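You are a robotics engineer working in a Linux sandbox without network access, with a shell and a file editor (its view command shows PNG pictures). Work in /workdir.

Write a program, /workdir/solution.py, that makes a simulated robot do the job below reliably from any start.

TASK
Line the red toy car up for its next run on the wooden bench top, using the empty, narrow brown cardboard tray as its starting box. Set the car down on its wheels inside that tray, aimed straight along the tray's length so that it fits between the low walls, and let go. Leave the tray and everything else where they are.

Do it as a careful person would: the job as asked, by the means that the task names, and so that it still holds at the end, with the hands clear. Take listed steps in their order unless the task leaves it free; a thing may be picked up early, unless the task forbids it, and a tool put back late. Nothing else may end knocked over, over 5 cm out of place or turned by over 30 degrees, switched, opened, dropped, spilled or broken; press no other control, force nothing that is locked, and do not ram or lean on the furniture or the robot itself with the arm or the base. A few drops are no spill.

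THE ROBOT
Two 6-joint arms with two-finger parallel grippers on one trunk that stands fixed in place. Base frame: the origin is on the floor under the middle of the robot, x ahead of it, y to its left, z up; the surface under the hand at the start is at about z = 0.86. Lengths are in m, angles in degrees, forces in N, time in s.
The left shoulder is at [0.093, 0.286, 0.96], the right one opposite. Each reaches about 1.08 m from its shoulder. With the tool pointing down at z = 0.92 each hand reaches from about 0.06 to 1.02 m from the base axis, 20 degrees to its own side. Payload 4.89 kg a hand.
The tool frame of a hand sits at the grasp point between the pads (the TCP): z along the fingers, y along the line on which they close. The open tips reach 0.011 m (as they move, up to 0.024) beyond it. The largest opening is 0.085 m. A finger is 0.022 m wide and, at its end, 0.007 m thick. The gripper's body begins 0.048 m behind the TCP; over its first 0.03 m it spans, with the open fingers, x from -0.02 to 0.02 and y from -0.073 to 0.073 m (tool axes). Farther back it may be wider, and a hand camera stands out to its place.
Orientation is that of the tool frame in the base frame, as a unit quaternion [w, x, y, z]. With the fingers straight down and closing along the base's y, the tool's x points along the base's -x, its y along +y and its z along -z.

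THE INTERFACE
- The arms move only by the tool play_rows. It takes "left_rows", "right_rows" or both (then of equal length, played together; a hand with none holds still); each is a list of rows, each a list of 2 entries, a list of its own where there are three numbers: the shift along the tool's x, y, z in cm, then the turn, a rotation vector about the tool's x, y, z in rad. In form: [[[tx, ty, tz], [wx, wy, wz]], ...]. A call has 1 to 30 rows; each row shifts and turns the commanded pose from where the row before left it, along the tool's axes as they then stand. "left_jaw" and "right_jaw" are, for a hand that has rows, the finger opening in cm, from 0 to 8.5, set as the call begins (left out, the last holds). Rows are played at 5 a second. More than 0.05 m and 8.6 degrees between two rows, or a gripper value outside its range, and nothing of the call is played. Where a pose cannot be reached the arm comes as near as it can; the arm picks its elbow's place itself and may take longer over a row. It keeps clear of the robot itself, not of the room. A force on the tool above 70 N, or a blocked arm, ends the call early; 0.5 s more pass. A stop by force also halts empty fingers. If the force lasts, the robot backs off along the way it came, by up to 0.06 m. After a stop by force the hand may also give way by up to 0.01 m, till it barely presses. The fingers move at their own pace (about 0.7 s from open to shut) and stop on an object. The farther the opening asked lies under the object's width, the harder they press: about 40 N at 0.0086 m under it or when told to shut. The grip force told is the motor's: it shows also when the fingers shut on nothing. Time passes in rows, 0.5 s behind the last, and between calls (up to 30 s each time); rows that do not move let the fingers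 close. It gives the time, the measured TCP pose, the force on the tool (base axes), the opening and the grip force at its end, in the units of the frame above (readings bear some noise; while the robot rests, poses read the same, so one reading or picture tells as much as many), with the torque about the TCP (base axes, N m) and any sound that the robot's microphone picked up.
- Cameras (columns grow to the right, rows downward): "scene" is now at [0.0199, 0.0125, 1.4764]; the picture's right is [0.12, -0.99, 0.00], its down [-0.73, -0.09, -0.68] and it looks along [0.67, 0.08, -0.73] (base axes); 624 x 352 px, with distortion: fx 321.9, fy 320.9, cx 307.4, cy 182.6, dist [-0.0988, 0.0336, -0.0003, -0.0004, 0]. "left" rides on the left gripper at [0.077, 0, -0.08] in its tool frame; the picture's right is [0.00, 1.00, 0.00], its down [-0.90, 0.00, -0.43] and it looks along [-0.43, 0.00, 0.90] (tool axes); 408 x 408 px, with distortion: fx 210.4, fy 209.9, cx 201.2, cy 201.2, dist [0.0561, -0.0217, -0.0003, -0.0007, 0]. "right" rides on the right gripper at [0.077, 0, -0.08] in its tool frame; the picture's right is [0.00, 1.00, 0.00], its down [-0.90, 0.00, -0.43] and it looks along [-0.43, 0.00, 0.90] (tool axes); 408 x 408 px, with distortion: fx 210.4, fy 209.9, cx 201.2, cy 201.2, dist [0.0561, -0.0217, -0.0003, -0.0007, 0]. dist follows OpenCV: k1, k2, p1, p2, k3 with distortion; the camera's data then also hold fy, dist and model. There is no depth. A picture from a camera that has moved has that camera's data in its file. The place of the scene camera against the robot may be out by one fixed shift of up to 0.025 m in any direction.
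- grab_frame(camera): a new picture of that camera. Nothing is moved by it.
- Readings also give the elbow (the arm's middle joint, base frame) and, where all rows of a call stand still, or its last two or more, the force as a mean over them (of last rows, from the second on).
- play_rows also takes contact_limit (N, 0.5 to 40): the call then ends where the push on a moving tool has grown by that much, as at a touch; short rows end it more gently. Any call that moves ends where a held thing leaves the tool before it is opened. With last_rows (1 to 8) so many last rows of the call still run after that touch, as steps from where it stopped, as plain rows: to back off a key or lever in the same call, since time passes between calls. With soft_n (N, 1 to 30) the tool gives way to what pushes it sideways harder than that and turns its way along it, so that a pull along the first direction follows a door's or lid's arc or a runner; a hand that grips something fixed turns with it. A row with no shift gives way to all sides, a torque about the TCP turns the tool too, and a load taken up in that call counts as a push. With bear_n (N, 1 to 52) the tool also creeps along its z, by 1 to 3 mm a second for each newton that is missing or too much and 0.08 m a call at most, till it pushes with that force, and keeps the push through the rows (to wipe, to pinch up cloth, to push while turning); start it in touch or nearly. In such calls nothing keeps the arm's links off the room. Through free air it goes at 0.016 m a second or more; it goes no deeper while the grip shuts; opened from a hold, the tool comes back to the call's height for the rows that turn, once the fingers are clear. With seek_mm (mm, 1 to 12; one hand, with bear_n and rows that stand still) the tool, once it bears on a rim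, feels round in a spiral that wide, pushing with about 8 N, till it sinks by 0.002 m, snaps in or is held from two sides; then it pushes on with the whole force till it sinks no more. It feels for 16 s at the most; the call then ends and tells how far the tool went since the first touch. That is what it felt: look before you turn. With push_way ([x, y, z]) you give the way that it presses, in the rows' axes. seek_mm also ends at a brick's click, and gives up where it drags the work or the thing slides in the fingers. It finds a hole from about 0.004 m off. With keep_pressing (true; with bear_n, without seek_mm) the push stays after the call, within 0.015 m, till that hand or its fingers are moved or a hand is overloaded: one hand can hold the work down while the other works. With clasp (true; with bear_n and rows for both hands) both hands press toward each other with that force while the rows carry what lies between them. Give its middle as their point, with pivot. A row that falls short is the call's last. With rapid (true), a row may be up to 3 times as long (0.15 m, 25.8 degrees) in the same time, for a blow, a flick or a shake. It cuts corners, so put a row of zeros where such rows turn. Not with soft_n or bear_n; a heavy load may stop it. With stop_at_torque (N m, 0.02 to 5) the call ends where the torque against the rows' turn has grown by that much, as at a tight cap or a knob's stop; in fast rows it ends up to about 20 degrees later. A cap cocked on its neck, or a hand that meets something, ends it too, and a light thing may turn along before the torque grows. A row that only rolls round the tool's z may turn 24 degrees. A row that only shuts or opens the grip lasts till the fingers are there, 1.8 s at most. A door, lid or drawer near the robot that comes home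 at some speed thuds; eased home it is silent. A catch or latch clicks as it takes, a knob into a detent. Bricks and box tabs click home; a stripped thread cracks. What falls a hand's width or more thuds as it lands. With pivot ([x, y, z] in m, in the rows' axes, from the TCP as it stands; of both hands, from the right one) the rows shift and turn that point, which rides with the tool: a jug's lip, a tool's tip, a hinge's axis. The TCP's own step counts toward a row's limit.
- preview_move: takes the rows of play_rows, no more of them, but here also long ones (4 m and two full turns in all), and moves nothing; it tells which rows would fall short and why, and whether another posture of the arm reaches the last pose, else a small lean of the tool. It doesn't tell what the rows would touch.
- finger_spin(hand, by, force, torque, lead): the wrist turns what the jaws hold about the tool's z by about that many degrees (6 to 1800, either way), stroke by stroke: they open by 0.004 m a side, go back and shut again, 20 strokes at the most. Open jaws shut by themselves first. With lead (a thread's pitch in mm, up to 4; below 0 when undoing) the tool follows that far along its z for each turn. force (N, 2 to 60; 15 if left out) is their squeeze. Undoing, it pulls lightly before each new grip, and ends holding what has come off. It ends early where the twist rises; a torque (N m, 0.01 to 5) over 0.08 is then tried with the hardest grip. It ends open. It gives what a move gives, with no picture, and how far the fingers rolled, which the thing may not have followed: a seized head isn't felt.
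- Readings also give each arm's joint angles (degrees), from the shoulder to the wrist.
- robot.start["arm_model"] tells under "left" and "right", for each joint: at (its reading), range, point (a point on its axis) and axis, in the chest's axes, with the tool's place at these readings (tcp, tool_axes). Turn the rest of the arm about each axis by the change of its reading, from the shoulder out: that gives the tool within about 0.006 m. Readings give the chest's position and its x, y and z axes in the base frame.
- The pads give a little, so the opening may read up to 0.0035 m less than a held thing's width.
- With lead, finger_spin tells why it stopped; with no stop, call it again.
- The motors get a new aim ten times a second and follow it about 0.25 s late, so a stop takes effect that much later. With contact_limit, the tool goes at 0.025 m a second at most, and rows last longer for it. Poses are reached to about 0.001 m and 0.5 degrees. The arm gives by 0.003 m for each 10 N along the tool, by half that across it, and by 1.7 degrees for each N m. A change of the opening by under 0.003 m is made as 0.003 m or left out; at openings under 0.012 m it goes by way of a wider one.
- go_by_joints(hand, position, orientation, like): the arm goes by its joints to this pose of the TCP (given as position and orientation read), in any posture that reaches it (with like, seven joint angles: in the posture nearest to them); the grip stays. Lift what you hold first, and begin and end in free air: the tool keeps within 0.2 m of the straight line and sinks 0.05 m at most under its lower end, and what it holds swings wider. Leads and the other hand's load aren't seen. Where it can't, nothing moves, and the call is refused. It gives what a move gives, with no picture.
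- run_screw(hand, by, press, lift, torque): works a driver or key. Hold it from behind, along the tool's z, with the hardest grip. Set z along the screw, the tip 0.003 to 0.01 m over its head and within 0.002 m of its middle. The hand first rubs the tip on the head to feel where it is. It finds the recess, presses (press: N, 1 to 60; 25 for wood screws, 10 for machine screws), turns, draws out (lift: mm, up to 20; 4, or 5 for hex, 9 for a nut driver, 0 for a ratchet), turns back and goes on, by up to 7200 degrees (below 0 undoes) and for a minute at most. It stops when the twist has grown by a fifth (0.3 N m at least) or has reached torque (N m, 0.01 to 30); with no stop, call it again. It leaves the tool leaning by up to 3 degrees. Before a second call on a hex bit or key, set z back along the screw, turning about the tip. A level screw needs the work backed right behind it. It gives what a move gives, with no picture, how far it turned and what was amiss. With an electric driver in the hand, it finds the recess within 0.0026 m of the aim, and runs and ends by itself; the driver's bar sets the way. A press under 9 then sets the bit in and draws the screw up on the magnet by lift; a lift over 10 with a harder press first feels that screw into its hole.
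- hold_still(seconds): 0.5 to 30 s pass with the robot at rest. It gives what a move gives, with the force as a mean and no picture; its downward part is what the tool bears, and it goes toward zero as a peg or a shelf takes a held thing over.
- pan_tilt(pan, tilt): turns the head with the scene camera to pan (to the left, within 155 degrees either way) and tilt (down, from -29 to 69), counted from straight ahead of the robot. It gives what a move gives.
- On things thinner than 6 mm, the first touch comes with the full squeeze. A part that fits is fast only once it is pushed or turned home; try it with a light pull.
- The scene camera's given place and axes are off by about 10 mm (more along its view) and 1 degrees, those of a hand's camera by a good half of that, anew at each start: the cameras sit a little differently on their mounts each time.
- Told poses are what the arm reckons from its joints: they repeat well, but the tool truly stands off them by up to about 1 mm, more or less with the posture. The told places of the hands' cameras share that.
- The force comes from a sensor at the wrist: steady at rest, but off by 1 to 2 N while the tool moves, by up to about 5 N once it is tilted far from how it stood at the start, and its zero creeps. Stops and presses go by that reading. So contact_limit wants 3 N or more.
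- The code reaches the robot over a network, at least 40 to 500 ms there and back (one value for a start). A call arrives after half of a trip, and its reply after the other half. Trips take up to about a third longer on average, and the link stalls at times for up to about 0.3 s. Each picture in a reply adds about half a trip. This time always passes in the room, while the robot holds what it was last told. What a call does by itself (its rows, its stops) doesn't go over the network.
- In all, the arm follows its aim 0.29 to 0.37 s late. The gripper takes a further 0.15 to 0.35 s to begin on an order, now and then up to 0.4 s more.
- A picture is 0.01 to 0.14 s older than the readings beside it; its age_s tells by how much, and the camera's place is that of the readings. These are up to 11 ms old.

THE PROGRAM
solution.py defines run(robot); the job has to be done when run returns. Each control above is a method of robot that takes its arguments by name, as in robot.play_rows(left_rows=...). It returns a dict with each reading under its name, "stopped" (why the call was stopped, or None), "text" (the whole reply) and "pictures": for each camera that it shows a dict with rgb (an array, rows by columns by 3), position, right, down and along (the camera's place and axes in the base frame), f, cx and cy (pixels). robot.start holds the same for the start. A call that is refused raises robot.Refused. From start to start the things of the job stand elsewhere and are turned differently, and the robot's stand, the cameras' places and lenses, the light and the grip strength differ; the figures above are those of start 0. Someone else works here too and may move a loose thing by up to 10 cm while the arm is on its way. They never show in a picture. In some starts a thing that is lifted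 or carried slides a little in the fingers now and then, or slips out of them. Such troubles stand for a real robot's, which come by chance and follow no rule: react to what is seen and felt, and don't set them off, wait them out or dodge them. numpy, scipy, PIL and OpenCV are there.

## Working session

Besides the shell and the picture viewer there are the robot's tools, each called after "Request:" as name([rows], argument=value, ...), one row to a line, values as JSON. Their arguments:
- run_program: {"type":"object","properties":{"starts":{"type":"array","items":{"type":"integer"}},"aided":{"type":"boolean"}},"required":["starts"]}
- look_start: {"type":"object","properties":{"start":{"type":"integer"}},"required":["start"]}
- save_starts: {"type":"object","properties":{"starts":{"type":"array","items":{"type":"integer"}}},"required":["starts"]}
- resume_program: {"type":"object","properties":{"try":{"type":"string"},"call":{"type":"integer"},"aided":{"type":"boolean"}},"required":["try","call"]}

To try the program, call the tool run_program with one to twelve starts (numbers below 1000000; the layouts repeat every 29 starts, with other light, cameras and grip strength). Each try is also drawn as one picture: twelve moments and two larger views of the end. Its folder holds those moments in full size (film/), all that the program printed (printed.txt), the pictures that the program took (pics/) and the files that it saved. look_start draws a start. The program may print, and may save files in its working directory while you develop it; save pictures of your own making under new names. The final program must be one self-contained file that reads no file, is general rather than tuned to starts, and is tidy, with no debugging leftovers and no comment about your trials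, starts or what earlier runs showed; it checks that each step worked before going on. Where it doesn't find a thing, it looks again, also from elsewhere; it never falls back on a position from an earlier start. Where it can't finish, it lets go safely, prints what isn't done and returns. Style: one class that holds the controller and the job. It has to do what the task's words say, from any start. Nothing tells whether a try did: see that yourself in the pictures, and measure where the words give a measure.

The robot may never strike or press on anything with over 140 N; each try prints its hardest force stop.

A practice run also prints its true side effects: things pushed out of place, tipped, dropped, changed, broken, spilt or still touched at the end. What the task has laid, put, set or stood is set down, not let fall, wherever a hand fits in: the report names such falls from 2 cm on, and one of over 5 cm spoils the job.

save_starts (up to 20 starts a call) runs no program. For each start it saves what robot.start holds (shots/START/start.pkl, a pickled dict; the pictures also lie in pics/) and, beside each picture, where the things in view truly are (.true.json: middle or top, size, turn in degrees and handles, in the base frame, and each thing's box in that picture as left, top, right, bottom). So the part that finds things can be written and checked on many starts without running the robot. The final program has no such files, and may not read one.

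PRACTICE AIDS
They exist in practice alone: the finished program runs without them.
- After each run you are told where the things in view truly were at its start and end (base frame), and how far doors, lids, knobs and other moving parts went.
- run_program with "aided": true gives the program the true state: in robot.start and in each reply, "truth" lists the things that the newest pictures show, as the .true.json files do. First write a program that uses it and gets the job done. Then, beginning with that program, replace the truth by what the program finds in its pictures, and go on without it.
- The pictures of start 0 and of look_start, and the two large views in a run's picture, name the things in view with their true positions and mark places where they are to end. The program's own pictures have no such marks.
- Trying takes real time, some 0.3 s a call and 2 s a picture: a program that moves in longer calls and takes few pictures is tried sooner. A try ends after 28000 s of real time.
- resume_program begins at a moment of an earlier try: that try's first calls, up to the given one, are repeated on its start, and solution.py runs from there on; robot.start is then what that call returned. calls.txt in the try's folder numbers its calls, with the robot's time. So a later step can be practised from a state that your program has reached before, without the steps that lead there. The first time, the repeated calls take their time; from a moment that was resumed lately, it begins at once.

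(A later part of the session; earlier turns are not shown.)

```bash
cd /workdir/dev && cat part_move.py
```

```text
    # ------------------------------------------------------------------ motion

    def tool_frame(self, hand):
        w, x, y, z = self.state[hand + "_orientation"]
        axes = Rotation.from_quat([x, y, z, w]).as_matrix()
        return np.array(self.state[hand + "_position"]), axes

    def pose(self, hand):
        position, axes = self.tool_frame(hand)
        turn = Rotation.from_matrix(axes * [-1, 1, -1])
        heading, roll, pitch = turn.as_euler("ZXY", degrees=True)
        return np.r_[position, heading, -pitch, roll]

    def posture(self, hand, poses):
        """For hand poses: the way the arm points, how far it is overstretched, its wrist's spin."""
        axes = tool_axes(poses)
        fingers = axes[..., 2]
        wrist = poses[..., :3] - HAND_LENGTH * fingers - self.arm_bases[hand]
        radius = np.maximum(np.hypot(wrist[..., 0], wrist[..., 1]), 2 * WRIST_OFFSET)
        bearing = (np.arctan2(wrist[..., 1], wrist[..., 0])
                   + SIDE[hand] * np.arcsin(WRIST_OFFSET / radius))
        way = np.stack([np.cos(bearing), np.sin(bearing), 0 * bearing], axis=-1)
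        link = np.cross(fingers, np.cross(UP, way))
        bend = np.linalg.norm(link, axis=-1)
        link /= bend[..., None]
        forearm_end = wrist - WRIST_LINK * link
        return SimpleNamespace(
            bearing=np.degrees(bearing), way=way, bend=bend, forearm_end=forearm_end,
            excess=np.hypot((forearm_end * way).sum(axis=-1), forearm_end[..., 2]) - ARM_REACH,
            spin=np.degrees(np.arccos(np.clip(-(link * axes[..., 0]).sum(axis=-1), -1, 1))))

    def reachable(self, hand, poses):
        arm = self.posture(hand, poses)
        return (arm.excess < 0) & (arm.spin < WRIST_SPIN) & (arm.bend > 0.6)

    def path(self, hand, start, goal, step=0.04, turn=7.0):
        """Poses along a line, with the wrist turning within its range and drawn into reach."""
        ends = np.array([start, goal], float)
        bearing = self.posture(hand, ends).bearing
        ends[:, 3] = bearing + wrap(ends[:, 3] - bearing).clip(-WRIST_SPIN - 6, WRIST_SPIN + 6)
        change = ends[1] - ends[0]
        count = int(max(np.linalg.norm(change[:3]) / step, np.linalg.norm(change[3:]) / turn)) + 1
        poses = np.linspace(ends[0], ends[1], count + 1)[1:]
        for _ in range(3):
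            arm = self.posture(hand, poses)
            poses[:, :3] -= np.maximum(arm.excess - 0.002, 0)[:, None] * arm.way
        return poses

    def follow(self, hand, poses, **options):
        """Move a hand through poses. True if it arrived. Only a touch asked for may stop it."""
        position, axes = self.tool_frame(hand)
        rows = []
        for pose in poses:
            shift = pose[:3] - position
            turn = Rotation.from_matrix(axes.T @ tool_axes(pose)).as_rotvec()
            parts = int(max(np.linalg.norm(shift) / 0.048, np.linalg.norm(turn) / 0.145)) + 1
            for _ in range(parts):
                rows.append([(shift @ axes * 100 / parts).tolist(), (turn / parts).tolist()])
                axes = axes @ Rotation.from_rotvec(turn / parts).as_matrix()
            position = pose[:3]
        for first in range(0, len(rows), 30):
            self.state = self.robot.play_rows(**{hand + "_rows": rows[first:first + 30]}, **options)
            if self.state["stopped"]:
                if "contact_limit" in options:
                    return False
                raise RuntimeError(self.state["stopped"])
        return np.linalg.norm(self.tool_frame(hand)[0] - position) < 0.006

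    def move(self, hand, goal, step=0.04, **options):
        return self.follow(hand, self.path(hand, self.pose(hand), goal, step), **options)

    def set_jaws(self, opening):
        self.state = self.robot.play_rows(**{self.hand + "_rows": [[[0, 0, 0], [0, 0, 0]]],
                                             self.hand + "_jaw": 100 * opening})

    def gap(self):
        return self.state[self.hand + "_finger_gap"]

    def grips_something(self):
        return self.gap() > 0.015 and self.state[self.hand + "_grip_force"] > 5

    def look(self, camera):
        shot = self.develop(camera, self.robot.grab_frame(camera=camera)["pictures"][camera])
        if shot.jaws_open:
            self.calibrate(shot)
        return shot

    def let_go(self):
        """Open the fingers and draw them back from what lies between them."""
        if self.grips_something():
            self.set_jaws(min(self.gap() + 0.022, 0.085))
        self.held = None
        self.move(self.hand, backed_off(self.pose(self.hand), 0.08), step=0.02)
        self.set_jaws(0.085)

    def park(self, hand):
        """Take a hand up and aside, out of the head's view and the other arm's way."""
        goal = np.array([0.40, 0.45 * SIDE[hand], 1.17, 0, 0, 0])
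        pose = self.pose(hand)
        if pose[2] < 1.05:
            self.move(hand, np.r_[pose[:2], 1.09, pose[3:]])
        if np.linalg.norm(pose[:3] - goal[:3]) > 0.01:
            self.move(hand, goal)

    # ---------------------------------------------------------------- planning

    def grip_point(self):
        """The car's middle, shifted sideways to that of its body if it is tilted."""
        return self.car.middle + BODY_RISE * self.car.axes[:, 2] * [1, 1, 0]

    @staticmethod
    def grip_poses(middle, heading, lean, roll=0.0):
        """Hand poses with the fingertips between the axles, higher than the tray's rim."""
        poses = np.stack(np.broadcast_arrays(*middle, heading, lean, roll), axis=-1)
        poses[..., :3] -= FINGER_REACH * tool_axes(poses)[..., 2]
        poses[..., 2] += 0.011 * np.abs(np.sin(np.radians(poses[..., 4]))) - 0.006
        return poses

    def link_points(self, hand, poses):
        """Points along the wrist's cross link and the forearm, for each hand pose."""
        arm = self.posture(hand, poses)
        span = np.minimum(arm.excess, 0) + ARM_REACH
        slope = (np.arccos((span ** 2 + FOREARM ** 2 - UPPER_ARM ** 2) / (2 * span * FOREARM))
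                 - np.arcsin(arm.forearm_end[:, 2] / span))[:, None]
        to_elbow = np.sin(slope) * UP - np.cos(slope) * arm.way
        outward = SIDE[hand] * WRIST_OFFSET * np.cross(UP, arm.way)
        return np.array([self.arm_bases[hand] + arm.forearm_end + out * outward + back * to_elbow
                         for out, back in ((0, 0), (0.5, 0), (1, 0), (1, 0.08), (1, 0.16))])

    def crowding(self, hand, poses, laden=False):
        """A cost that grows as the arm, and the car in a laden hand, come near other things."""
        if self.obstacles is None:
            return 0.0
        balls = poses[:, None, :3] + np.einsum("pij,bj->pbi", tool_axes(poses), HAND_BALLS[:, :3])
        gap = min((self.obstacles.query(balls)[0] - HAND_BALLS[:, 3]).min(),
                  self.obstacles.query(self.link_points(hand, poses))[0].min() - LINK_RADIUS)
        if laden:
            ends = [poses[:, :3] + end * level_axes(poses[:, 3])[..., 0] - 0.02 * UP
                    for end in (-0.035, 0.035)]
            gap = min(gap, self.obstacles.query(ends)[0].min() - 0.04)
        return 2000 * max(0.02 - gap, 0) + 8000 * max(0.004 - gap, 0)

    def plan_grip(self, favoured=None):
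        """Choose the hand and grip that take the car to the tray most easily.

        Far off, the fingers must lean to reach it. They may have to take it at a skew or a roll
        as well, so that it swivels or tilts as they shut. A grip that cannot go on to the tray
        is the last choice, and one like a grip that has failed is shunned.
        """
        turn, lean, skew, roll = (a.ravel() for a in np.meshgrid(
            (0, 180), np.arange(-45, 46, 5), np.arange(-30, 31, 10), np.arange(-20, 21, 5)))
        grips = self.grip_poses(self.grip_point(), yaw_of(self.car.axes) + turn + skew, lean, roll)
        strain = np.abs(lean) + 0.4 * np.maximum(lean, 0) + 2.0 * np.abs(skew) + 2.5 * np.abs(roll)
        for failed in self.failed_grips:
            apart = np.linalg.norm((backed_off(grips, HAND_LENGTH) - failed)[:, :3], axis=1)
            strain += 80 * np.maximum(1 - apart / 0.08, 0)
        options = []
        for hand in SIDE:
            usable = self.reachable(hand, grips) & self.reachable(hand, grips + LIFT / 2)
            for flip in (0, 180):
                places = self.grip_poses([*self.tray.pose[:2], BENCH_Z + CAR_HALF[2]],
                                         self.tray.pose[2] + flip, lean) + LIFT
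                direct = self.reachable(hand, places)
                cost = strain + 150 * ~direct - 15 * (hand == favoured)
                options += [(cost[k], hand, grips[k], places[k], direct[k])
                            for k in np.flatnonzero(usable)]
        best = None
        for cost, hand, grip, place, direct in sorted(options, key=lambda option: option[0])[:600]:
            if best is not None and cost >= best.cost:
                break
            approach = np.array([backed_off(grip, distance) for distance in (0, 0.05, 0.1, 0.15)])
            cost += self.crowding(hand, approach)
            if direct:
                way = np.vstack([self.path(hand, grip + LIFT, place), place - LIFT])
                cost += 0.5 * len(way) + self.crowding(hand, way, laden=True)
            if best is None or cost < best.cost:
                best = SimpleNamespace(cost=cost, hand=hand, grip=grip, heading=place[3])
        return best

    def aside_options(self):
        """Costs, places, headings and rolls for setting the held car down on the bench.

        A rolled hand points away from its shoulder.
        """
        roof = self.held.axes[:, 2]
        rolls = [roll for roll in (-RIGHTING_ROLL, RIGHTING_ROLL) if roll * roof[1] >= 0]
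        held_heading = self.pose(self.hand)[3]
        for place, room in [*self.free_places(), (self.picked_at, 0.0)]:
            stretch = np.linalg.norm(place - self.arm_bases["left"][:2])
            cost = (np.linalg.norm(place - self.picked_at) + 3 * max(stretch - 0.85, 0)
                    - 4 * min(room, 0.12))
            x, y = place - self.arm_bases[self.hand][:2]
            for turn in range(-90, 91, 30):
                if roof[2] < -0.5:
                    yield cost + abs(turn) / 900, place, held_heading + turn, 0
                    continue
                for roll in rolls:
                    heading = np.degrees(np.arctan2(y, x)) - np.copysign(90, roll) + turn / 2
                    yield cost + abs(turn) / 600, place, heading, roll

    def view_pose(self, hand, place, yaw, distance):
        """A pose from which a hand's camera sees a place on the bench, along a line at yaw."""
        options = []
        for turn, lean in itertools.product((0, 180), range(-40, 41, 10)):
            pose = np.array([place[0], place[1], BENCH_Z + 0.01, yaw + turn, lean, 0])
            pose[:3] -= tool_axes(pose) @ (CAMERA_PLACE + distance * np.array([-0.27, 0, 0.963]))
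            pose[2] = max(pose[2], BENCH_Z + distance - 0.10)
            way = self.path(hand, self.pose(hand), pose)
            miss = np.linalg.norm(way[-1, :3] - pose[:3]) + abs(wrap(way[-1, 3] - pose[3])) / 500
            cost = abs(lean + 10) + 25 * (turn > 0) + 1500 * miss + self.crowding(hand, way)
            options.append((cost, way[-1]))
        return min(options, key=lambda option: option[0])[1]

    def held_car(self, position, axes):
        """Where the held car is with the tool at a position and axes."""
        held = self.held
        return SimpleNamespace(middle=position + axes @ held.middle, axes=axes @ held.axes)

    @staticmethod
    def clearance(car):
        """How high the car's lowest point is over the bench."""
        return (car.middle + CAR_CORNERS @ car.axes.T)[:, 2].min() - BENCH_Z

    def holding_pose(self, place, heading, height, roll=0.0):
        """The hand pose that holds the car over a place, so high over the bench."""
        pose = np.r_[0, 0, 0, heading, self.held.lean, roll]
        car = self.held_car(np.zeros(3), tool_axes(pose))
        pose[:3] = [*(place[:2] - car.middle[:2]), height - self.clearance(car)]
        return pose
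```

```bash
cd /workdir/dev && cat part_see.py
```

```text
    # ---------------------------------------------------------------- pictures

    def develop(self, camera, picture):
        """Keep a picture with its camera's model and the colour measures used on it."""
        rgb = picture["rgb"].astype(np.float32)
        red, green, blue = np.log(cv2.GaussianBlur(rgb, (0, 0), 0.7) + 12).transpose(2, 0, 1)
        tint = red - 2 * green + blue  # high for red, low for yellow, the same in shade
        shot = SimpleNamespace(
            camera=camera, told_eye=np.array(picture["position"]),
            told_axes=np.array([picture[key] for key in ("right", "down", "along")]),
            lens=np.array([[picture["f"], 0, picture["cx"]],
                           [0, picture.get("fy", picture["f"]), picture["cy"]], [0, 0, 1]]),
            dist=np.array(picture.get("dist", np.zeros(5)), float),
            light=np.log(rgb.mean(axis=2) + 8), tint=tint, warmth=red - blue,
            redness=np.minimum(tint - np.median(tint), 1.5 * (red - green)),
            car=None, jaws_open=camera != "scene" and self.state[camera + "_finger_gap"] > 0.084)
        shot.tool = self.tool_frame(camera) if camera in SIDE else None
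        self.shots.append(shot)
        self.remount(shot)
        return shot

    def remount(self, shot):
        """Correct a picture's viewpoint by what is known of its camera's mount."""
        *shift, twist = self.mounts[shot.camera]
        shot.eye = shot.told_eye + shift @ shot.told_axes
        shot.axes = level_axes(twist).T @ shot.told_axes

    def calibrate(self, shot):
        """Find how a hand's camera sits on its mount, from the open fingertips it sees."""
        hand = shot.camera
        views = [s for s in self.shots if s.camera == hand and s.jaws_open]
        backdrop = np.mean([0.5 * s.warmth + s.light for s in views], axis=0)
        position, axes = shot.tool
        points, normals = [], []
        for (start, end, normal, count), side in itertools.product(FINGERTIP_EDGES, (-1, 1)):
            points += list(np.linspace(start, end, count) * [1, side, 1] / 1000)
            normals += [np.multiply(normal, [1, side, 1])] * count
        points = (position - shot.told_eye + points @ axes.T) @ shot.told_axes.T
        normals = normals @ axes.T @ shot.told_axes.T

        def contrast(shifts, twist, width):
            outside, inside = (
                self.sample(backdrop, self.pixels(
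                    shot, (points + step * normals - shifts[:, None] / 1000) @ level_axes(twist)))
                for step in (width, -width))
            return np.tanh((outside - inside) / 1.2).mean(axis=1)

        grid = np.mgrid[-15:16, -15:16, -32:33:2].reshape(3, -1).T
        first = np.r_[grid[np.argmax(contrast(grid, 0.0, 0.001))], 0.0]
        fit = minimize(lambda x: 0.004 * x[3] ** 2 - contrast(x[None, :3], x[3], 0.0005)[0], first,
                       method="Nelder-Mead",
                       options={"initial_simplex": first + 0.7 * np.eye(5, 4), "xatol": 0.03})
        self.mounts[hand] = fit.x / [1000, 1000, 1000, 1]
        for earlier in self.shots:
            self.remount(earlier)

    @staticmethod
    def pixels(shot, points):
        """Pixel coordinates of points in the camera's axes; far outside for those unseen."""
        x, y, z = np.moveaxis(points, -1, 0)
        x, y = x / np.maximum(z, 1e-3), y / np.maximum(z, 1e-3)
        k1, k2, p1, p2, k3 = shot.dist
        r2 = x * x + y * y
        gain = 1 + r2 * (k1 + r2 * (k2 + r2 * k3))
        uv = np.stack([x * gain + 2 * p1 * x * y + p2 * (r2 + 2 * x * x),
                       y * gain + 2 * p2 * x * y + p1 * (r2 + 2 * y * y)], axis=-1)
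        uv = uv * np.diag(shot.lens)[:2] + shot.lens[:2, 2]
        return np.where(((z > 1e-3) & (r2 < 2.6))[..., None], uv, -1000).astype(np.float32)

    def project(self, shot, points):
        return self.pixels(shot, (points - shot.eye) @ shot.axes.T)

    def silhouette(self, shot, origin, axes, parts):
        """The pixels covered by convex parts, each given by its corners in a frame."""
        mask = np.zeros(shot.light.shape, np.uint8)
        for part in parts:
            uv = self.project(shot, origin + np.array(part) @ axes.T)
            uv = uv[uv[:, 0] > -1000]
            if len(uv) > 2:
                cv2.fillConvexPoly(mask, cv2.convexHull(np.round(uv).astype(np.int32)), 1)
        return mask > 0

    @staticmethod
    def rays(shot, pixels):
        flat = cv2.undistortPoints(np.array(pixels, float).reshape(-1, 1, 2), shot.lens, shot.dist)
        rays = np.c_[flat[:, 0], np.ones(len(flat))] @ shot.axes
        return rays / np.linalg.norm(rays, axis=1, keepdims=True)

    @staticmethod
    def sample(image, uv):
        return cv2.remap(image.astype(np.float32), uv, None, cv2.INTER_LINEAR)

    # ----------------------------------------------------------------- the car

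    @staticmethod
    def profile_distances():
        """Signed distance to the car's side profile, on a 0.5 mm grid round its middle."""
        inside = np.zeros((401, 401), np.uint8)
        cv2.fillPoly(inside, [np.round(CAR_PROFILE * 2000 + 200).astype(np.int32)], 1)
        edge = ndimage.distance_transform_edt
        return (edge(1 - inside) - edge(inside) + inside) / 2000

    def miss_distances(self, eye, rays, car):
        """By how much each ray misses the red of the car; below zero where it meets it.

        Wheels on the side that faces the eye hide the body behind them.
        """
        def past_slab(outline, faces, bevel):
            a, b = outline + bevel, faces + bevel
            outside = np.hypot(np.maximum(a, 0), np.maximum(b, 0))
            return (outside + np.minimum(np.maximum(a, b), 0)).min(axis=1) - bevel

        depth = (rays @ (car.middle - eye))[:, None] + np.linspace(-0.066, 0.066, 56)
        x, y, z = np.moveaxis((eye - car.middle + depth[..., None] * rays[:, None]) @ car.axes, 2, 0)
        profile = ndimage.map_coordinates(self.profile, [z * 2000 + 200, x * 2000 + 200],
                                          order=1, mode="nearest")
        body = past_slab(profile, np.abs(y) - CAR_HALF_BODY, 0.002)
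        side = self.facing_side(eye, car)
        if not side:
            return body
        wheels = past_slab(np.hypot(np.abs(x) - WHEEL_X, z - WHEEL_Z) - WHEEL_RADIUS,
                           np.maximum(CAR_HALF_BODY - side * y, side * y - CAR_HALF[1]), 0.004)
        return np.maximum(body, -wheels)

    @staticmethod
    def facing_side(eye, car):
        """Which side of the car an eye sees: 1 for its left, -1 for its right, 0 for neither."""
        offset = (eye - car.middle) @ car.axes[:, 1]
        return np.sign(offset) * (abs(offset) > CAR_HALF_BODY)

    def red_mask(self, shot, car):
        """The pixels in which the car shows red."""
        near_wheels = WHEELS[WHEELS[:, 0, 1] * self.facing_side(shot.eye, car) > 0]
        return (self.silhouette(shot, car.middle, car.axes, BODY)
                & ~self.silhouette(shot, car.middle, car.axes, near_wheels))

    @staticmethod
    def red_blobs(shot):
        """Masks of the red things in a picture, without the red glow in the shade beside them."""
        red = (shot.redness > 0.36).astype(np.uint8)
        labels, count = ndimage.label(cv2.dilate(red, np.ones((5, 5))))
        labels *= red
        strong = np.bincount(labels[shot.redness > 0.55], minlength=count + 1)
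        blobs = [labels == k for k in np.argsort(-strong)[:8] if k and strong[k] >= 12]
        return [blob & (shot.light > np.percentile(shot.light[blob], 60) - 1.0) for blob in blobs]

    def fit_car(self, shot, blob, guess, slack):
        """Fit the body to a blob's outline.

        slack tells how far the pose may stray from the guess: along, across and up (m),
        then about those three ways (degrees). Zeros hold it fixed.
        """
        contours = cv2.findContours(blob.astype(np.uint8), cv2.RETR_EXTERNAL,
                                    cv2.CHAIN_APPROX_NONE)[0]
        outline = np.vstack(contours)[:, 0]
        outline = outline[((outline > 0) & (outline < np.array(blob.shape[::-1]) - 1)).all(axis=1)]
        # Where the red fades slowly, glare ends it and not an edge.
        slope = np.hypot(*np.gradient(shot.redness))[outline[:, 1], outline[:, 0]]
        outline = outline[slope >= min(0.07, np.median(slope))]
        eye, rays = shot.eye, self.rays(shot, outline[::len(outline) // 130 + 1])
        unit = max(np.linalg.norm(guess.middle - eye) / shot.lens[0, 0], 0.0007)
        slack, frame = np.array(slack, float), level_axes(yaw_of(guess.axes))

        def moved(values):
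            step = np.zeros(6)
            step[slack > 0] = values * slack[slack > 0]
            turn = Rotation.from_rotvec(frame @ step[3:], degrees=True).as_matrix()
            return SimpleNamespace(middle=guess.middle + frame @ step[:3], axes=turn @ guess.axes)

        def misses(values):
            return (self.miss_distances(eye, rays, moved(values)) + WORN_EDGE) / unit

        def residuals(values, softness):
            # Fingers and glare cut into the outline, so misses inward count less.
            miss = misses(values)
            scale = softness * np.where(miss > 0, 2.0, 1.0)
            damped = np.sign(miss) * scale * np.sqrt(np.log1p((miss / scale) ** 2))
            return np.r_[damped * np.sqrt(60 / len(miss)), values]

        values = np.zeros(np.count_nonzero(slack))
        for softness in (5.0, 1.2):
            fit = least_squares(residuals, values, args=(softness,), max_nfev=15, ftol=1e-3)
            values = fit.x
        car = moved(values)
        car.cost, car.overlap = fit.cost, self.overlap(shot, blob, car)
        return car

    def overlap(self, shot, blob, car):
        red = self.red_mask(shot, car)
        return (red & blob).sum() / (red | blob).sum()

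    def blob_at_height(self, shot, blob, height):
        """The place and the area of a blob, if it lies so high over the bench."""
        ray = self.rays(shot, np.argwhere(blob).mean(axis=0)[::-1])[0]
        depth = (BENCH_Z + height - shot.eye[2]) / min(ray[2], -1e-3)
        return (shot.eye + depth * ray,
                blob.sum() * (depth / shot.lens[0, 0]) ** 2 * (ray @ shot.axes[2]) ** 3)

    def fit_resting(self, shot, blob, roll, slack):
        """The best fit, at any yaw, of a car that lies rolled by so much about its length."""
        def guess(yaw):
            car = SimpleNamespace(middle=place, axes=turned("ZX", yaw, roll))
            red = self.red_mask(shot, car)
            if red.any():
                car.middle = 2 * place - self.blob_at_height(shot, red, CAR_HALF[2])[0]
            return car

        place = self.blob_at_height(shot, blob, CAR_HALF[2])[0]
        yaw = max(range(0, 360, 15), key=lambda yaw: self.overlap(shot, blob, guess(yaw)))
        return min((self.fit_car(shot, blob, guess(yaw + turn), slack) for turn in (0, 180)),
                   key=lambda fit: fit.cost)

    def spot_car(self, shot, near=None):
        """The car where it rests, or None if it is not seen."""
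        found = []
        for blob in self.red_blobs(shot):
            place, area = self.blob_at_height(shot, blob, 0.038)
            if (not 0.0007 < area < 0.011 or np.linalg.norm(place[:2]) > 1.25
                    or (near is not None and np.linalg.norm(place - near) > 0.25)):
                continue
            close = shot.camera != "scene"
            car = self.fit_resting(shot, blob, 0, [0.03, 0.03, 0.004 * close, 0, 0, 30])
            if close and car.cost > GOOD_FIT:
                slack = [0.03, 0.03, 0.008, 15, 10, 30]
                askew = min((self.fit_resting(shot, blob, roll, slack)
                             for roll in (0, 105, -105, 180)), key=lambda fit: fit.cost)
                car = askew if askew.cost < 0.6 * car.cost else car
            car.middle[2] -= min(self.clearance(car), 0)
            found.append(car)
        return max((car for car in found if car.overlap > 0.3), key=lambda car: car.overlap,
                   default=None)

    # ---------------------------------------------------------------- the tray

    def match_rim(self, shot, hidden, guess, reach, yaws, scales, cell):
        """Search a picture, flattened onto the rim's plane, for the rim's four bright bands.

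        The scale takes up the error in the camera's height. The result tells the share
        of the rim that is in view, and how clear that part is, from 0 to 1.
        """
        eye = shot.eye
        origin = np.array([guess[0], guess[1], BENCH_Z + TRAY_HEIGHT])
        steps = round(reach / cell)
        half = steps + np.round((TRAY_HALF * max(scales) + 0.004) / cell).astype(int)
        u, v = np.mgrid[-half[0]:half[0] + 1, -half[1]:half[1] + 1] * cell
        grid = np.stack([u, v, 0 * u], axis=-1)
        straight = 2 * (TRAY_HALF - 0.011)
        width = max(0.0008, 0.7 * np.linalg.norm(origin - eye) / shot.lens[0, 0], cell) / cell
        edge = round(TRAY_WALL / 2 / cell)
        window = np.arange(-steps, steps + 1)
        nearness = -0.02 * (window[:, None] ** 2 + window ** 2) / steps ** 2
        best = None
        for yaw in guess[2] + yaws:
            axes = level_axes(yaw)
            uv = self.project(shot, origin + grid @ axes.T)
            light, seen = self.sample(shot.light, uv), self.sample(~hidden, uv) > 0.99
            walls = []
            for along, across in ((0, 1), (1, 0)):
                slope = ndimage.gaussian_filter1d(light, 0.7 * width, axis=across, order=1)
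                valid = ndimage.minimum_filter1d(seen, 2 * round(edge + 2 * width) + 1, axis=across)
                slope = ndimage.uniform_filter1d(slope * valid, round(0.012 / cell), axis=along)
                rise = np.arcsinh(slope * width / 0.015) / 3
                band = (np.roll(rise, edge, across) - np.roll(rise, -edge, across)) / 2
                length = round(straight[along] / cell) | 1
                share = straight[along] / straight.sum() / 2
                walls.append(share * ndimage.uniform_filter1d(
                    np.stack([band * valid, valid]), length, axis=along + 1))
            for scale in scales:
                du, dv = np.round((TRAY_HALF - TRAY_WALL / 2) * scale / cell).astype(int)
                total = sum(walls[k][:, half[0] + i - steps:half[0] + i + steps + 1,
                                     half[1] + j - steps:half[1] + j + steps + 1]
                            for k, i, j in ((0, 0, dv), (0, 0, -dv), (1, du, 0), (1, -du, 0)))
                merit = total[0] + nearness * 0.3 - 1.0 * (scale - 1) ** 2
                i, j = np.unravel_index(np.argmax(merit), merit.shape)
                if best is None or merit[i, j] > best.merit:
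                    middle = origin + axes @ [window[i] * cell, window[j] * cell, 0]
                    best = SimpleNamespace(
                        merit=merit[i, j], pose=np.array([middle[0], middle[1], yaw]), scale=scale,
                        shot=shot, doubt=0.0, seen=total[1, i, j],
                        clear=total[0, i, j] / max(total[1, i, j], 0.05))
        return best

    def fit_tray(self, shot, guess, reach, turn):
        """The tray's rim in a hand's picture, within reach (m) and turn (degrees) of a guess."""
        hidden = self.hidden_pixels(shot)
        rough = self.match_rim(shot, hidden, guess, reach, np.arange(-turn, turn + 0.1, 1.5),
                               np.arange(0.955, 1.05, 0.015), 0.002 if reach > 0.02 else 0.001)
        return self.match_rim(shot, hidden, rough.pose, 0.003, np.arange(-1.5, 1.6, 0.25),
                              rough.scale + np.arange(-0.02, 0.021, 0.005), 0.0004)

    def is_brown(self, tray):
        view = self.bench_view(tray.shot, BENCH_Z + TRAY_HEIGHT)
        inside = view.seen & (outside_box(MAP, tray.pose[:2], tray.pose[2], TRAY_HALF) < 0)
        return view.wood[inside].sum() > 0.35 * inside.sum()

    def hidden_pixels(self, shot):
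        """Where the gripper or the car covers a hand's picture."""
        dull = (shot.light < np.log(110)) & (shot.warmth < 0.2)
        dull[:round(0.55 * len(dull))] = False
        hidden = ndimage.binary_opening(dull | (shot.redness > 0.36), np.ones((5, 5)))
        if shot.jaws_open:
            hidden |= self.silhouette(shot, *shot.tool, OPEN_GRIPPER)
        if shot.car is not None:
            hidden |= self.silhouette(shot, shot.car.middle, shot.car.axes, [*BODY, *WHEELS])
        return ndimage.binary_dilation(hidden, iterations=3)

    # --------------------------------------------------------------- the bench

    def bench_view(self, shot, z):
        """A picture flattened onto the map and compared with the wood round the car."""
        uv = self.project(shot, np.dstack([MAP, np.full(MAP.shape[:2], z)]))
        hidden = self.hidden_pixels(shot) & (shot.camera != "scene")
        seen = self.sample(~hidden, uv) > 0.99
        light, tint, warmth = (self.sample(a, uv) for a in (shot.light, shot.tint, shot.warmth))
        near = seen & (np.linalg.norm(MAP - self.car.middle[:2], axis=-1) < 0.2)
        if near.sum() < 500:
            near = seen if seen.any() else ~seen
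        near = near & (warmth >= np.percentile(warmth[near], 30))
        light, tint = light - np.median(light[near]), tint - np.median(tint[near])
        warmth = warmth / max(np.median(warmth[near]), 0.1)
        plain = seen & (np.abs(tint) < 0.2)
        wood = plain & (warmth > 0.55) & (warmth < 2.0)
        return SimpleNamespace(seen=seen, light=light, wood=wood,
                               bright_wood=wood & (warmth * np.exp(light) > 0.65),
                               glare=plain & ~wood & (light > 0) & (warmth > 0.2))

    def spot_trays(self, shot):
        """Merits and poses of brown, tray-sized patches darker than the bench on all sides."""
        view = self.bench_view(shot, BENCH_Z + TRAY_HEIGHT / 2)
        light = np.clip(view.light, -1.0, 0.4) * view.seen
        bench = (view.wood | view.glare) & (view.light > -0.5)
        offsets = np.moveaxis(np.mgrid[-26:27, -26:27], 0, -1) * CELL

        def mean(image, patch):
            return cv2.filter2D(image.astype(np.float32), -1, patch / patch.sum())

        yaws, merits = np.arange(0, 180, 5), []
        for yaw in yaws:
            local = offsets @ level_axes(yaw)[:2, :2]
            out = np.abs(local) - TRAY_HALF
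            steps = []
            for axis, way in itertools.product((0, 1), (-1, 1)):
                side = (local[..., axis] * way > 0) & (out[..., 1 - axis] < -0.004)
                depth = out[..., axis]
                steps.append(mean(light, side & (depth > 0.010) & (depth < 0.025))
                             - mean(light, side & (depth > -0.015) & (depth < 0.004)))
            steps = np.tanh(np.array(steps) / 0.3)
            out = out.max(axis=-1)
            ring = (out > 0.010) & (out < 0.030)
            merits.append((steps.mean(axis=0) + steps.min(axis=0)) / 2
                          * mean(view.wood, out < 0) ** 2 * mean(bench, ring)
                          * np.minimum(2 * mean(view.bright_wood, ring), 1))
        best, yaw = np.max(merits, axis=0), yaws[np.argmax(merits, axis=0)]
        peaks = ((best == ndimage.maximum_filter(best, 31)) & (best > 0.12)
                 & (np.linalg.norm(MAP, axis=-1) < 1.15))
        return [(best[i, j], np.r_[MAP[i, j], yaw[i, j]]) for i, j in np.argwhere(peaks)]

    def map_obstacles(self):
        """Columns of points over whatever the hands' cameras never saw as bare bench.

        Their height is guessed from their width.
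        """
        def square(size):
            return np.ones((size, size))

        wood = bright = bare = seen = np.zeros(MAP.shape[:2], bool)
        for shot in self.shots:
            if shot.jaws_open and shot.eye[2] > BENCH_Z + 0.17:
                view = self.bench_view(shot, BENCH_Z)
                other = view.seen & ~view.wood & ~view.glare
                shine = view.glare & (ndimage.uniform_filter(1.0 * view.wood - other, 17) > -0.02)
                bare = bare | ndimage.binary_opening(view.wood | shine, square(3))
                wood, bright, seen = wood | view.wood, bright | view.bright_wood, seen | view.seen
        labels, _ = ndimage.label(ndimage.binary_opening(bright, square(5)))
        labels[labels != np.argmax(np.r_[0, np.bincount(labels.ravel())[1:]])] = 0
        bench = np.zeros(bare.shape, np.uint8)
        if labels.any():
            cv2.fillConvexPoly(bench, cv2.convexHull(np.argwhere(labels.T).astype(np.int32)), 1)
        at_car = outside_box(MAP, self.car.middle[:2], yaw_of(self.car.axes), CAR_HALF[:2]) < 0.012
        at_tray = outside_box(MAP, self.tray.pose[:2], self.tray.pose[2], TRAY_HALF) < 0.012
        taken = ndimage.binary_opening(seen & ~bare & (bench > 0) & ~at_car & ~at_tray, square(5))
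        taken = ndimage.binary_dilation(ndimage.binary_closing(taken, square(5)), iterations=2)
        self.bare = ndimage.binary_closing(wood | at_car, square(3)) & (bench > 0) & ~taken
        radius = ndimage.distance_transform_edt(ndimage.binary_fill_holes(taken)) * CELL
        height = taken * np.clip(3 * ndimage.maximum_filter(radius, 41) - 0.03, 0.05, 0.17)
        points = [(*place, BENCH_Z + z) for z in np.arange(0.02, 0.18, 0.02)
                  for place in MAP[::2, ::2][height[::2, ::2] > z - 0.01]]
        for place in self.spot_bottles():
            self.bare &= np.linalg.norm(MAP - place, axis=-1) > BOTTLE_RADIUS
            points += [place @ np.eye(2, 3) + level_axes(turn) @ [BOTTLE_RADIUS, 0, BENCH_Z + z]
                       for turn in range(0, 360, 30) for z in np.linspace(0.02, BOTTLE_HEIGHT, 12)]
        self.obstacles = cKDTree(points) if points else None

    def spot_bottles(self):
        """Places of clear bottles, which the bench shines through, told by round blue caps."""
        for shot in self.shots:
            if not shot.jaws_open or shot.eye[2] < BENCH_Z + BOTTLE_HEIGHT + 0.05:
                continue
            blue = ((shot.warmth < np.percentile(shot.warmth, 10) - 0.22)
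                    & (shot.light > np.log(70)) & (shot.tint > shot.warmth - 0.25)
                    & ~self.silhouette(shot, *shot.tool, OPEN_GRIPPER))
            labels, count = ndimage.label(ndimage.binary_opening(blue, np.ones((3, 3))))
            for cap in (labels == k for k in range(1, count + 1)):
                place, area = self.blob_at_height(shot, cap, BOTTLE_HEIGHT - 0.005)
                narrow, wide = np.sqrt(np.linalg.eigvalsh(np.cov(np.nonzero(cap))))
                if (0.0005 < area < 0.003 and wide < 2 * narrow
                        and np.linalg.norm(place - shot.eye) < 0.5):
                    yield place[:2]

    def free_places(self):
        """Places near where the car stood that have room for it, each with that room's radius."""
        tray = self.tray
        bare = self.bare & (outside_box(MAP, tray.pose[:2], tray.pose[2], TRAY_HALF) > tray.doubt)
        places, room = MAP[::4, ::4], ndimage.distance_transform_edt(bare)[::4, ::4] * CELL
        roomy = (room > 0.08) & (np.linalg.norm(places - self.picked_at, axis=-1) < 0.2)
        return zip(places[roomy], room[roomy])
```

```bash
cd /workdir/dev && cat t_spot.py t_lying.py x_tip.py; ls /tmp/open.pkl /tmp/*.pkl; nproc; time python3 t_spot.py pass | tail -15
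```

```text
from t_obs import *
np.set_printoptions(precision=1,suppress=True)
D=pickle.load(open('/tmp/open.pkl','rb'))
j=S.CarParker.__new__(S.CarParker); j.profile=j.profile_distances(); j.mounts={}
def shot_of(x):
    j.state=x['state']; j.shots=[]; j.mounts[x['cam']]=x['mount']; j.hand=x['cam']
    return j.develop(x['cam'],x['pic'])
def at_tray(x):
    T=x['T']; return 'egg tray' in T and np.linalg.norm(np.subtract(T['toy car']['centre'],T['egg tray']['centre'])[:2])<0.08
if __name__=='__main__':
  exec(sys.argv[1])
  R={0:[],1:[]}
  for x in D:
    if x['cam']=='scene' or 'toy car' not in x['T']: continue
    t=x['T']['toy car']; c=np.array(t['centre']); sh=shot_of(x)
    uv=j.project(sh,c+np.array([[.06,0,0],[-.06,0,0]])@S.level_axes(t['yaw']).T)
    if uv.min()<15 or uv[:,0].max()>393 or uv[:,1].max()>300 or np.linalg.norm(c-sh.eye)<0.15: continue
    k=int(at_tray(x))
    if not k and x['i']%2==0: continue
    if 'mod' in globals(): mod(sh,x)
    car=j.spot_car(sh,c)
    if car is None: R[k].append([99]*6); print(x['run'],x['i'],'none'); continue
    e=(car.middle-c)*1000; tilt=np.degrees(np.arccos(min(1,car.axes[2,2])))
    r=[np.linalg.norm(e[:2]),e[2],abs(S.wrap(S.yaw_of(car.axes)-t['yaw'],180)),abs(tilt-t['tilt']),car.cost,abs(S.wrap(S.yaw_of(car.axes)-t['yaw']))>90]
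    R[k].append(r)
    if r[0]>10 or abs(r[1])>6 or r[2]>5 or r[3]>10: print(k,x['run'],x['i'],np.array(r,float),'true tilt',t['tilt'],'ov %.2f'%car.overlap)
  for k in R:
    A=np.array(R[k],float); print('tray' if k else 'bench',len(A),'xy',np.percentile(A[:,0],[50,95]),'z',np.percentile(A[:,1],[5,50,95]),'yaw',np.percentile(A[:,2],[50,95]),'cost',np.percentile(A[:,4],[50,90,99]),'flips',A[:,5].sum())
from t_obs import *
np.set_printoptions(precision=1,suppress=True)
j=S.CarParker.__new__(S.CarParker); j.profile=j.profile_distances(); j.mounts={}
for x in pickle.load(open('/tmp/lying.pkl','rb')):
    j.state=x['state']; j.shots=[]; j.mounts[x['cam']]=x['mount']; j.hand=x['cam']; sh=j.develop(x['cam'],x['pic'])
    t=x['T']['toy car']; c=np.array(t['centre']); dist=np.linalg.norm(c-sh.eye)
    if dist<0.14:
        cs=[j.refit_car(sh,N(middle=c+[.002,.002,0],axes=S.turned('ZX',t['yaw']+f,s*t['tilt'])),[0.01, 0.01, 0.004, 1, 1, 8]) for f in (0,180) for s in (1,-1)]
        car=max([k for k in cs if k],key=lambda k:k.overlap,default=None)
    else: car=j.spot_car(sh,c)
    if car is None: print(x['run'],x['i'],'d%.2f'%dist,'none',j.project(sh,c)); continue
    e=(car.middle-c)*1000; tilt=np.degrees(np.arccos(min(1,car.axes[2,2])))
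    print(x['run'],x['i'],'d%.2f'%dist,np.array([np.linalg.norm(e[:2]),e[2],abs(S.wrap(S.yaw_of(car.axes)-t['yaw'],180)),tilt-t['tilt'],car.cost]),t['tilt'],'ov %.2f'%car.overlap)

def _go(j):
    # lays the car on its side (or, twice, on its roof) first, then starts afresh
    rng=np.random.default_rng(int(j.state['pictures']['scene']['rgb'].sum()))
    times=TIMES[rng.integers(len(TIMES))]; print('TIP',times)
    for k in range(times):
        j.find_tray(j.find_car()); j.pick_up(j.approach_car().grip)
        roof=j.held.axes[:,2]; opts=j.aside_options
        def options():
            for place,room in [*j.free_places(),(j.picked_at,0.0)]:
                x,y=place-j.arm_bases[j.hand][:2]
                for roll in ([-np.sign(roof[1])*70] if k else [sgn*60]):
                    for turn in (-30,0,30):
                        yield np.linalg.norm(place-j.picked_at)-4*min(room,0.10)+rng.uniform(0,0.1),place,np.degrees(np.arctan2(y,x))-np.copysign(90,roll)+turn,roll
        sgn=rng.choice([-1,1]); j.aside_options=options
        j.make_safe(); j.aside_options=opts
    _out.append('TIPPED'); j.picked_at=j.tray=None; j.shots[:]=j.shots[:2]
    j.run()
TIMES=[1]
/tmp/hold.pkl
/tmp/lying.pkl
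/tmp/open.pkl
/tmp/open.pkl
2
1 010_start48 10 [ 4.5 -2.5  2.7 11.  55.2  1. ] true tilt 11 ov 0.71
1 010_start48 11 [ 0.9 -9.   3.2 11.  59.4  1. ] true tilt 11 ov 0.75
1 014_start62 18 [ 4.  -1.8  0.7 12.  19.   0. ] true tilt 12 ov 0.89
1 014_start62 20 [ 3.4 -1.   3.  12.  24.1  0. ] true tilt 12 ov 0.91
1 014_start62 21 [ 3.1 -1.4  3.6 12.  28.4  0. ] true tilt 12 ov 0.92
0 016_start63 3 [38.2  0.  40.   0.  86.6  0. ] true tilt 0 ov 0.42
017_start76 3 none
0 018_start81 13 [ 3.9 -7.   3.  11.  16.2  0. ] true tilt 11 ov 0.89
0 018_start81 15 [ 3.4 -6.4  3.3 11.  14.4  0. ] true tilt 11 ov 0.92
0 018_start82 13 [ 0.5 -1.4  0.3 12.  26.   0. ] true tilt 12 ov 0.90
0 018_start82 15 [ 1.3 -2.6  3.5 12.  22.4  0. ] true tilt 12 ov 0.92
1 018_start85 11 [ 1.9 -0.1  2.9 19.  35.5  0. ] true tilt 19 ov 0.84
1 018_start85 12 [ 2.4 -1.2  2.5 19.  38.9  0. ] true tilt 19 ov 0.84
bench 238 xy [1.8 5.7] z [0.  0.  1.3] yaw [0.5 1.8] cost [17.3 33.3 73.6] flips 201.0
tray 150 xy [1.6 4.3] z [-4.   0.2  3.2] yaw [0.4 2.5] cost [19.  35.5 57.4] flips 16.0
real	1m12.299s
user	1m11.600s
sys	0m1.009s
```

```bash
cd /workdir/dev && cat t_blob.py; python3 t_lying.py; python3 t_blob.py 016_start63:3 017_start76:3
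```

```text
# t_blob.py run:i ... : picture, redness, blobs against the model at the true pose
from t_obs import *
ims=[]
for a in sys.argv[1:]:
    r,i=a.split(':'); i=int(i); d=pickle.load(open(f'/workdir/runs/{r}/log.pkl','rb'))
    j=S.CarParker(N(start=d['start']))
    for l in d['log'][:i+1]:
        j.state=l['state']; sh=j.develop(l['cam'],l['pic'])
    if sh.camera!='scene': j.calibrate([s for s in j.shots if s.camera==sh.camera and s.jaws_open][-1])
    t=[t for t in l['truth'] if t['name']=='toy car'][0]; c=np.array(t['centre'])
    blobs=j.red_blobs(sh); al=np.any(blobs,axis=0)
    cars=[N(middle=c,axes=S.turned('ZX',t['yaw']+f,s*t['tilt'])) for f in (0,180) for s in (1,-1)]
    car=max(cars,key=lambda c:j.overlap(sh,al,c)); print(a,[int(b.sum()) for b in blobs],'ov %.2f'%j.overlap(sh,al,car), 'area',[round(j.blob_at_height(sh,b,0.038)[1]*1e4,1) for b in blobs])
    P=np.argwhere(j.red_mask(sh,car)); h=int(np.ptp(P,axis=0).max()*0.62); u,v=(P.min(0)+P.max(0))//2; sl=(slice(max(u-h,0),max(u-h,0)+2*h),slice(max(v-h,0),max(v-h,0)+2*h))
    m=np.dstack([al&~blobs[0],j.red_mask(sh,car),al]).astype(np.uint8)*255
    red=np.dstack([np.clip(sh.redness*200+60,0,255)]*3).astype(np.uint8)
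    ims.append(np.vstack([cv2.resize(x[sl],(270,270),interpolation=0) for x in (l['pic']['rgb'][...,::-1],red,m)]))
cv2.imwrite('/tmp/a.png',np.hstack(ims))
018_start79 20 d0.36 [5.4 1.6 0.3 2.9 7.5] 111 ov 0.78
018_start79 21 d0.33 [5.7 1.6 0.2 3.1 6.9] 111 ov 0.79
018_start79 22 d0.26 [ 2.9  3.4  0.1  2.8 17.2] 111 ov 0.85
018_start79 23 d0.27 [ 1.   1.4  0.6  2.  11.2] 111 ov 0.77
018_start79 25 d0.36 [5.6 2.6 0.1 2.6 8.2] 111 ov 0.79
018_start79 26 d0.33 [5.9 2.  0.1 3.1 6.7] 111 ov 0.81
018_start79 27 d0.26 [3.  4.  0.  2.2 9.4] 111 ov 0.83
018_start79 28 d0.27 [ 1.5  0.7  0.8  1.6 12.2] 111 ov 0.77
018_start79 31 d0.34 [5.4 1.2 0.2 3.2 6.3] 111 ov 0.81
018_start79 32 d0.26 [3.1 3.5 0.2 2.1 9. ] 111 ov 0.83
018_start79 35 d0.36 [5.2 1.  0.2 2.7 7.1] 111 ov 0.77
018_start79 40 d0.36 [5.  1.  0.3 2.7 7. ] 111 ov 0.80
019_start91 11 d0.38 [ 2.7  1.5  0.2  4.4 10.9] 111 ov 0.73
019_start91 12 d0.36 [ 2.3  3.7  1.6  8.8 15.6] 111 ov 0.73
019_start91 13 d0.24 [ 1.8 15.9  2.1  6.4 21.5] 111 ov 0.71
019_start91 14 d0.26 [ 1.7  1.2  0.3 -2.8 11.4] 111 ov 0.75
019_start91 15 d0.18 [ 1.3  1.   1.  -0.1 11.8] 111 ov 0.68
019_start91 16 d0.13 [ 2.6  2.6  0.9  1.9 46.1] 111 ov 0.44
019_start91 18 d0.38 [ 3.3  1.9  0.9  4.4 11.1] 111 ov 0.74
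019_start91 19 d0.36 [ 2.7  3.3  1.   8.5 14. ] 111 ov 0.72
019_start91 20 d0.25 [ 1.7 13.6  1.4  7.4 18.8] 111 ov 0.75
019_start91 21 d0.26 [ 1.8  1.9  0.3 -2.9 10.5] 111 ov 0.75
019_start91 28 d0.26 [ 1.5  1.4  0.1 -2.9  9.6] 111 ov 0.76
019_start91 32 d0.38 [ 2.2  2.   0.2  5.3 10.6] 111 ov 0.73
019_start91 36 d0.18 [ 1.2  0.9  0.8  0.  13.2] 111 ov 0.67
019_start91 37 d0.12 [ 2.6  3.1  0.9  1.9 48.1] 111 ov 0.44
019_start91 42 d0.26 [ 1.8  1.4  0.7 -2.9 11.7] 111 ov 0.75
019_start91 60 d0.38 [2.9 1.5 0.2 4.4 9.7] 111 ov 0.73
019_start91 61 d0.36 [ 2.4  3.7  1.3  8.7 13.3] 111 ov 0.74
019_start92 12 d0.36 [22.7 15.4 16.3 24.5 52. ] 111 ov 0.34
019_start92 13 d0.33 none [202.6  97.2]
019_start92 14 d0.26 none [120.9 -30.1]
019_start92 15 d0.27 [13.9  8.  10.8  9.5 60.9] 111 ov 0.40
019_start92 16 d0.19 none [194.6 193.4]
019_start92 20 d0.26 none [152.7 -55.2]
019_start92 21 d0.27 [11.3  9.2  4.7  2.9 57.9] 111 ov 0.49
019_start92 22 d0.19 none [195.4 202.2]
019_start92 26 d0.35 [21.7 10.6 13.8 22.7 51.7] 111 ov 0.35
019_start92 27 d0.33 none [201.4  97.7]
019_start92 40 d0.19 none [195.6 191.9]
019_start92 45 d0.27 [10.7  5.1 13.  10.2 46.7] 111 ov 0.41
016_start63:3 [1380] ov 0.33 area [np.float64(17.5)]
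017_start76:3 [1255, 521] ov 0.32 area [np.float64(12.3), np.float64(5.8)]
```

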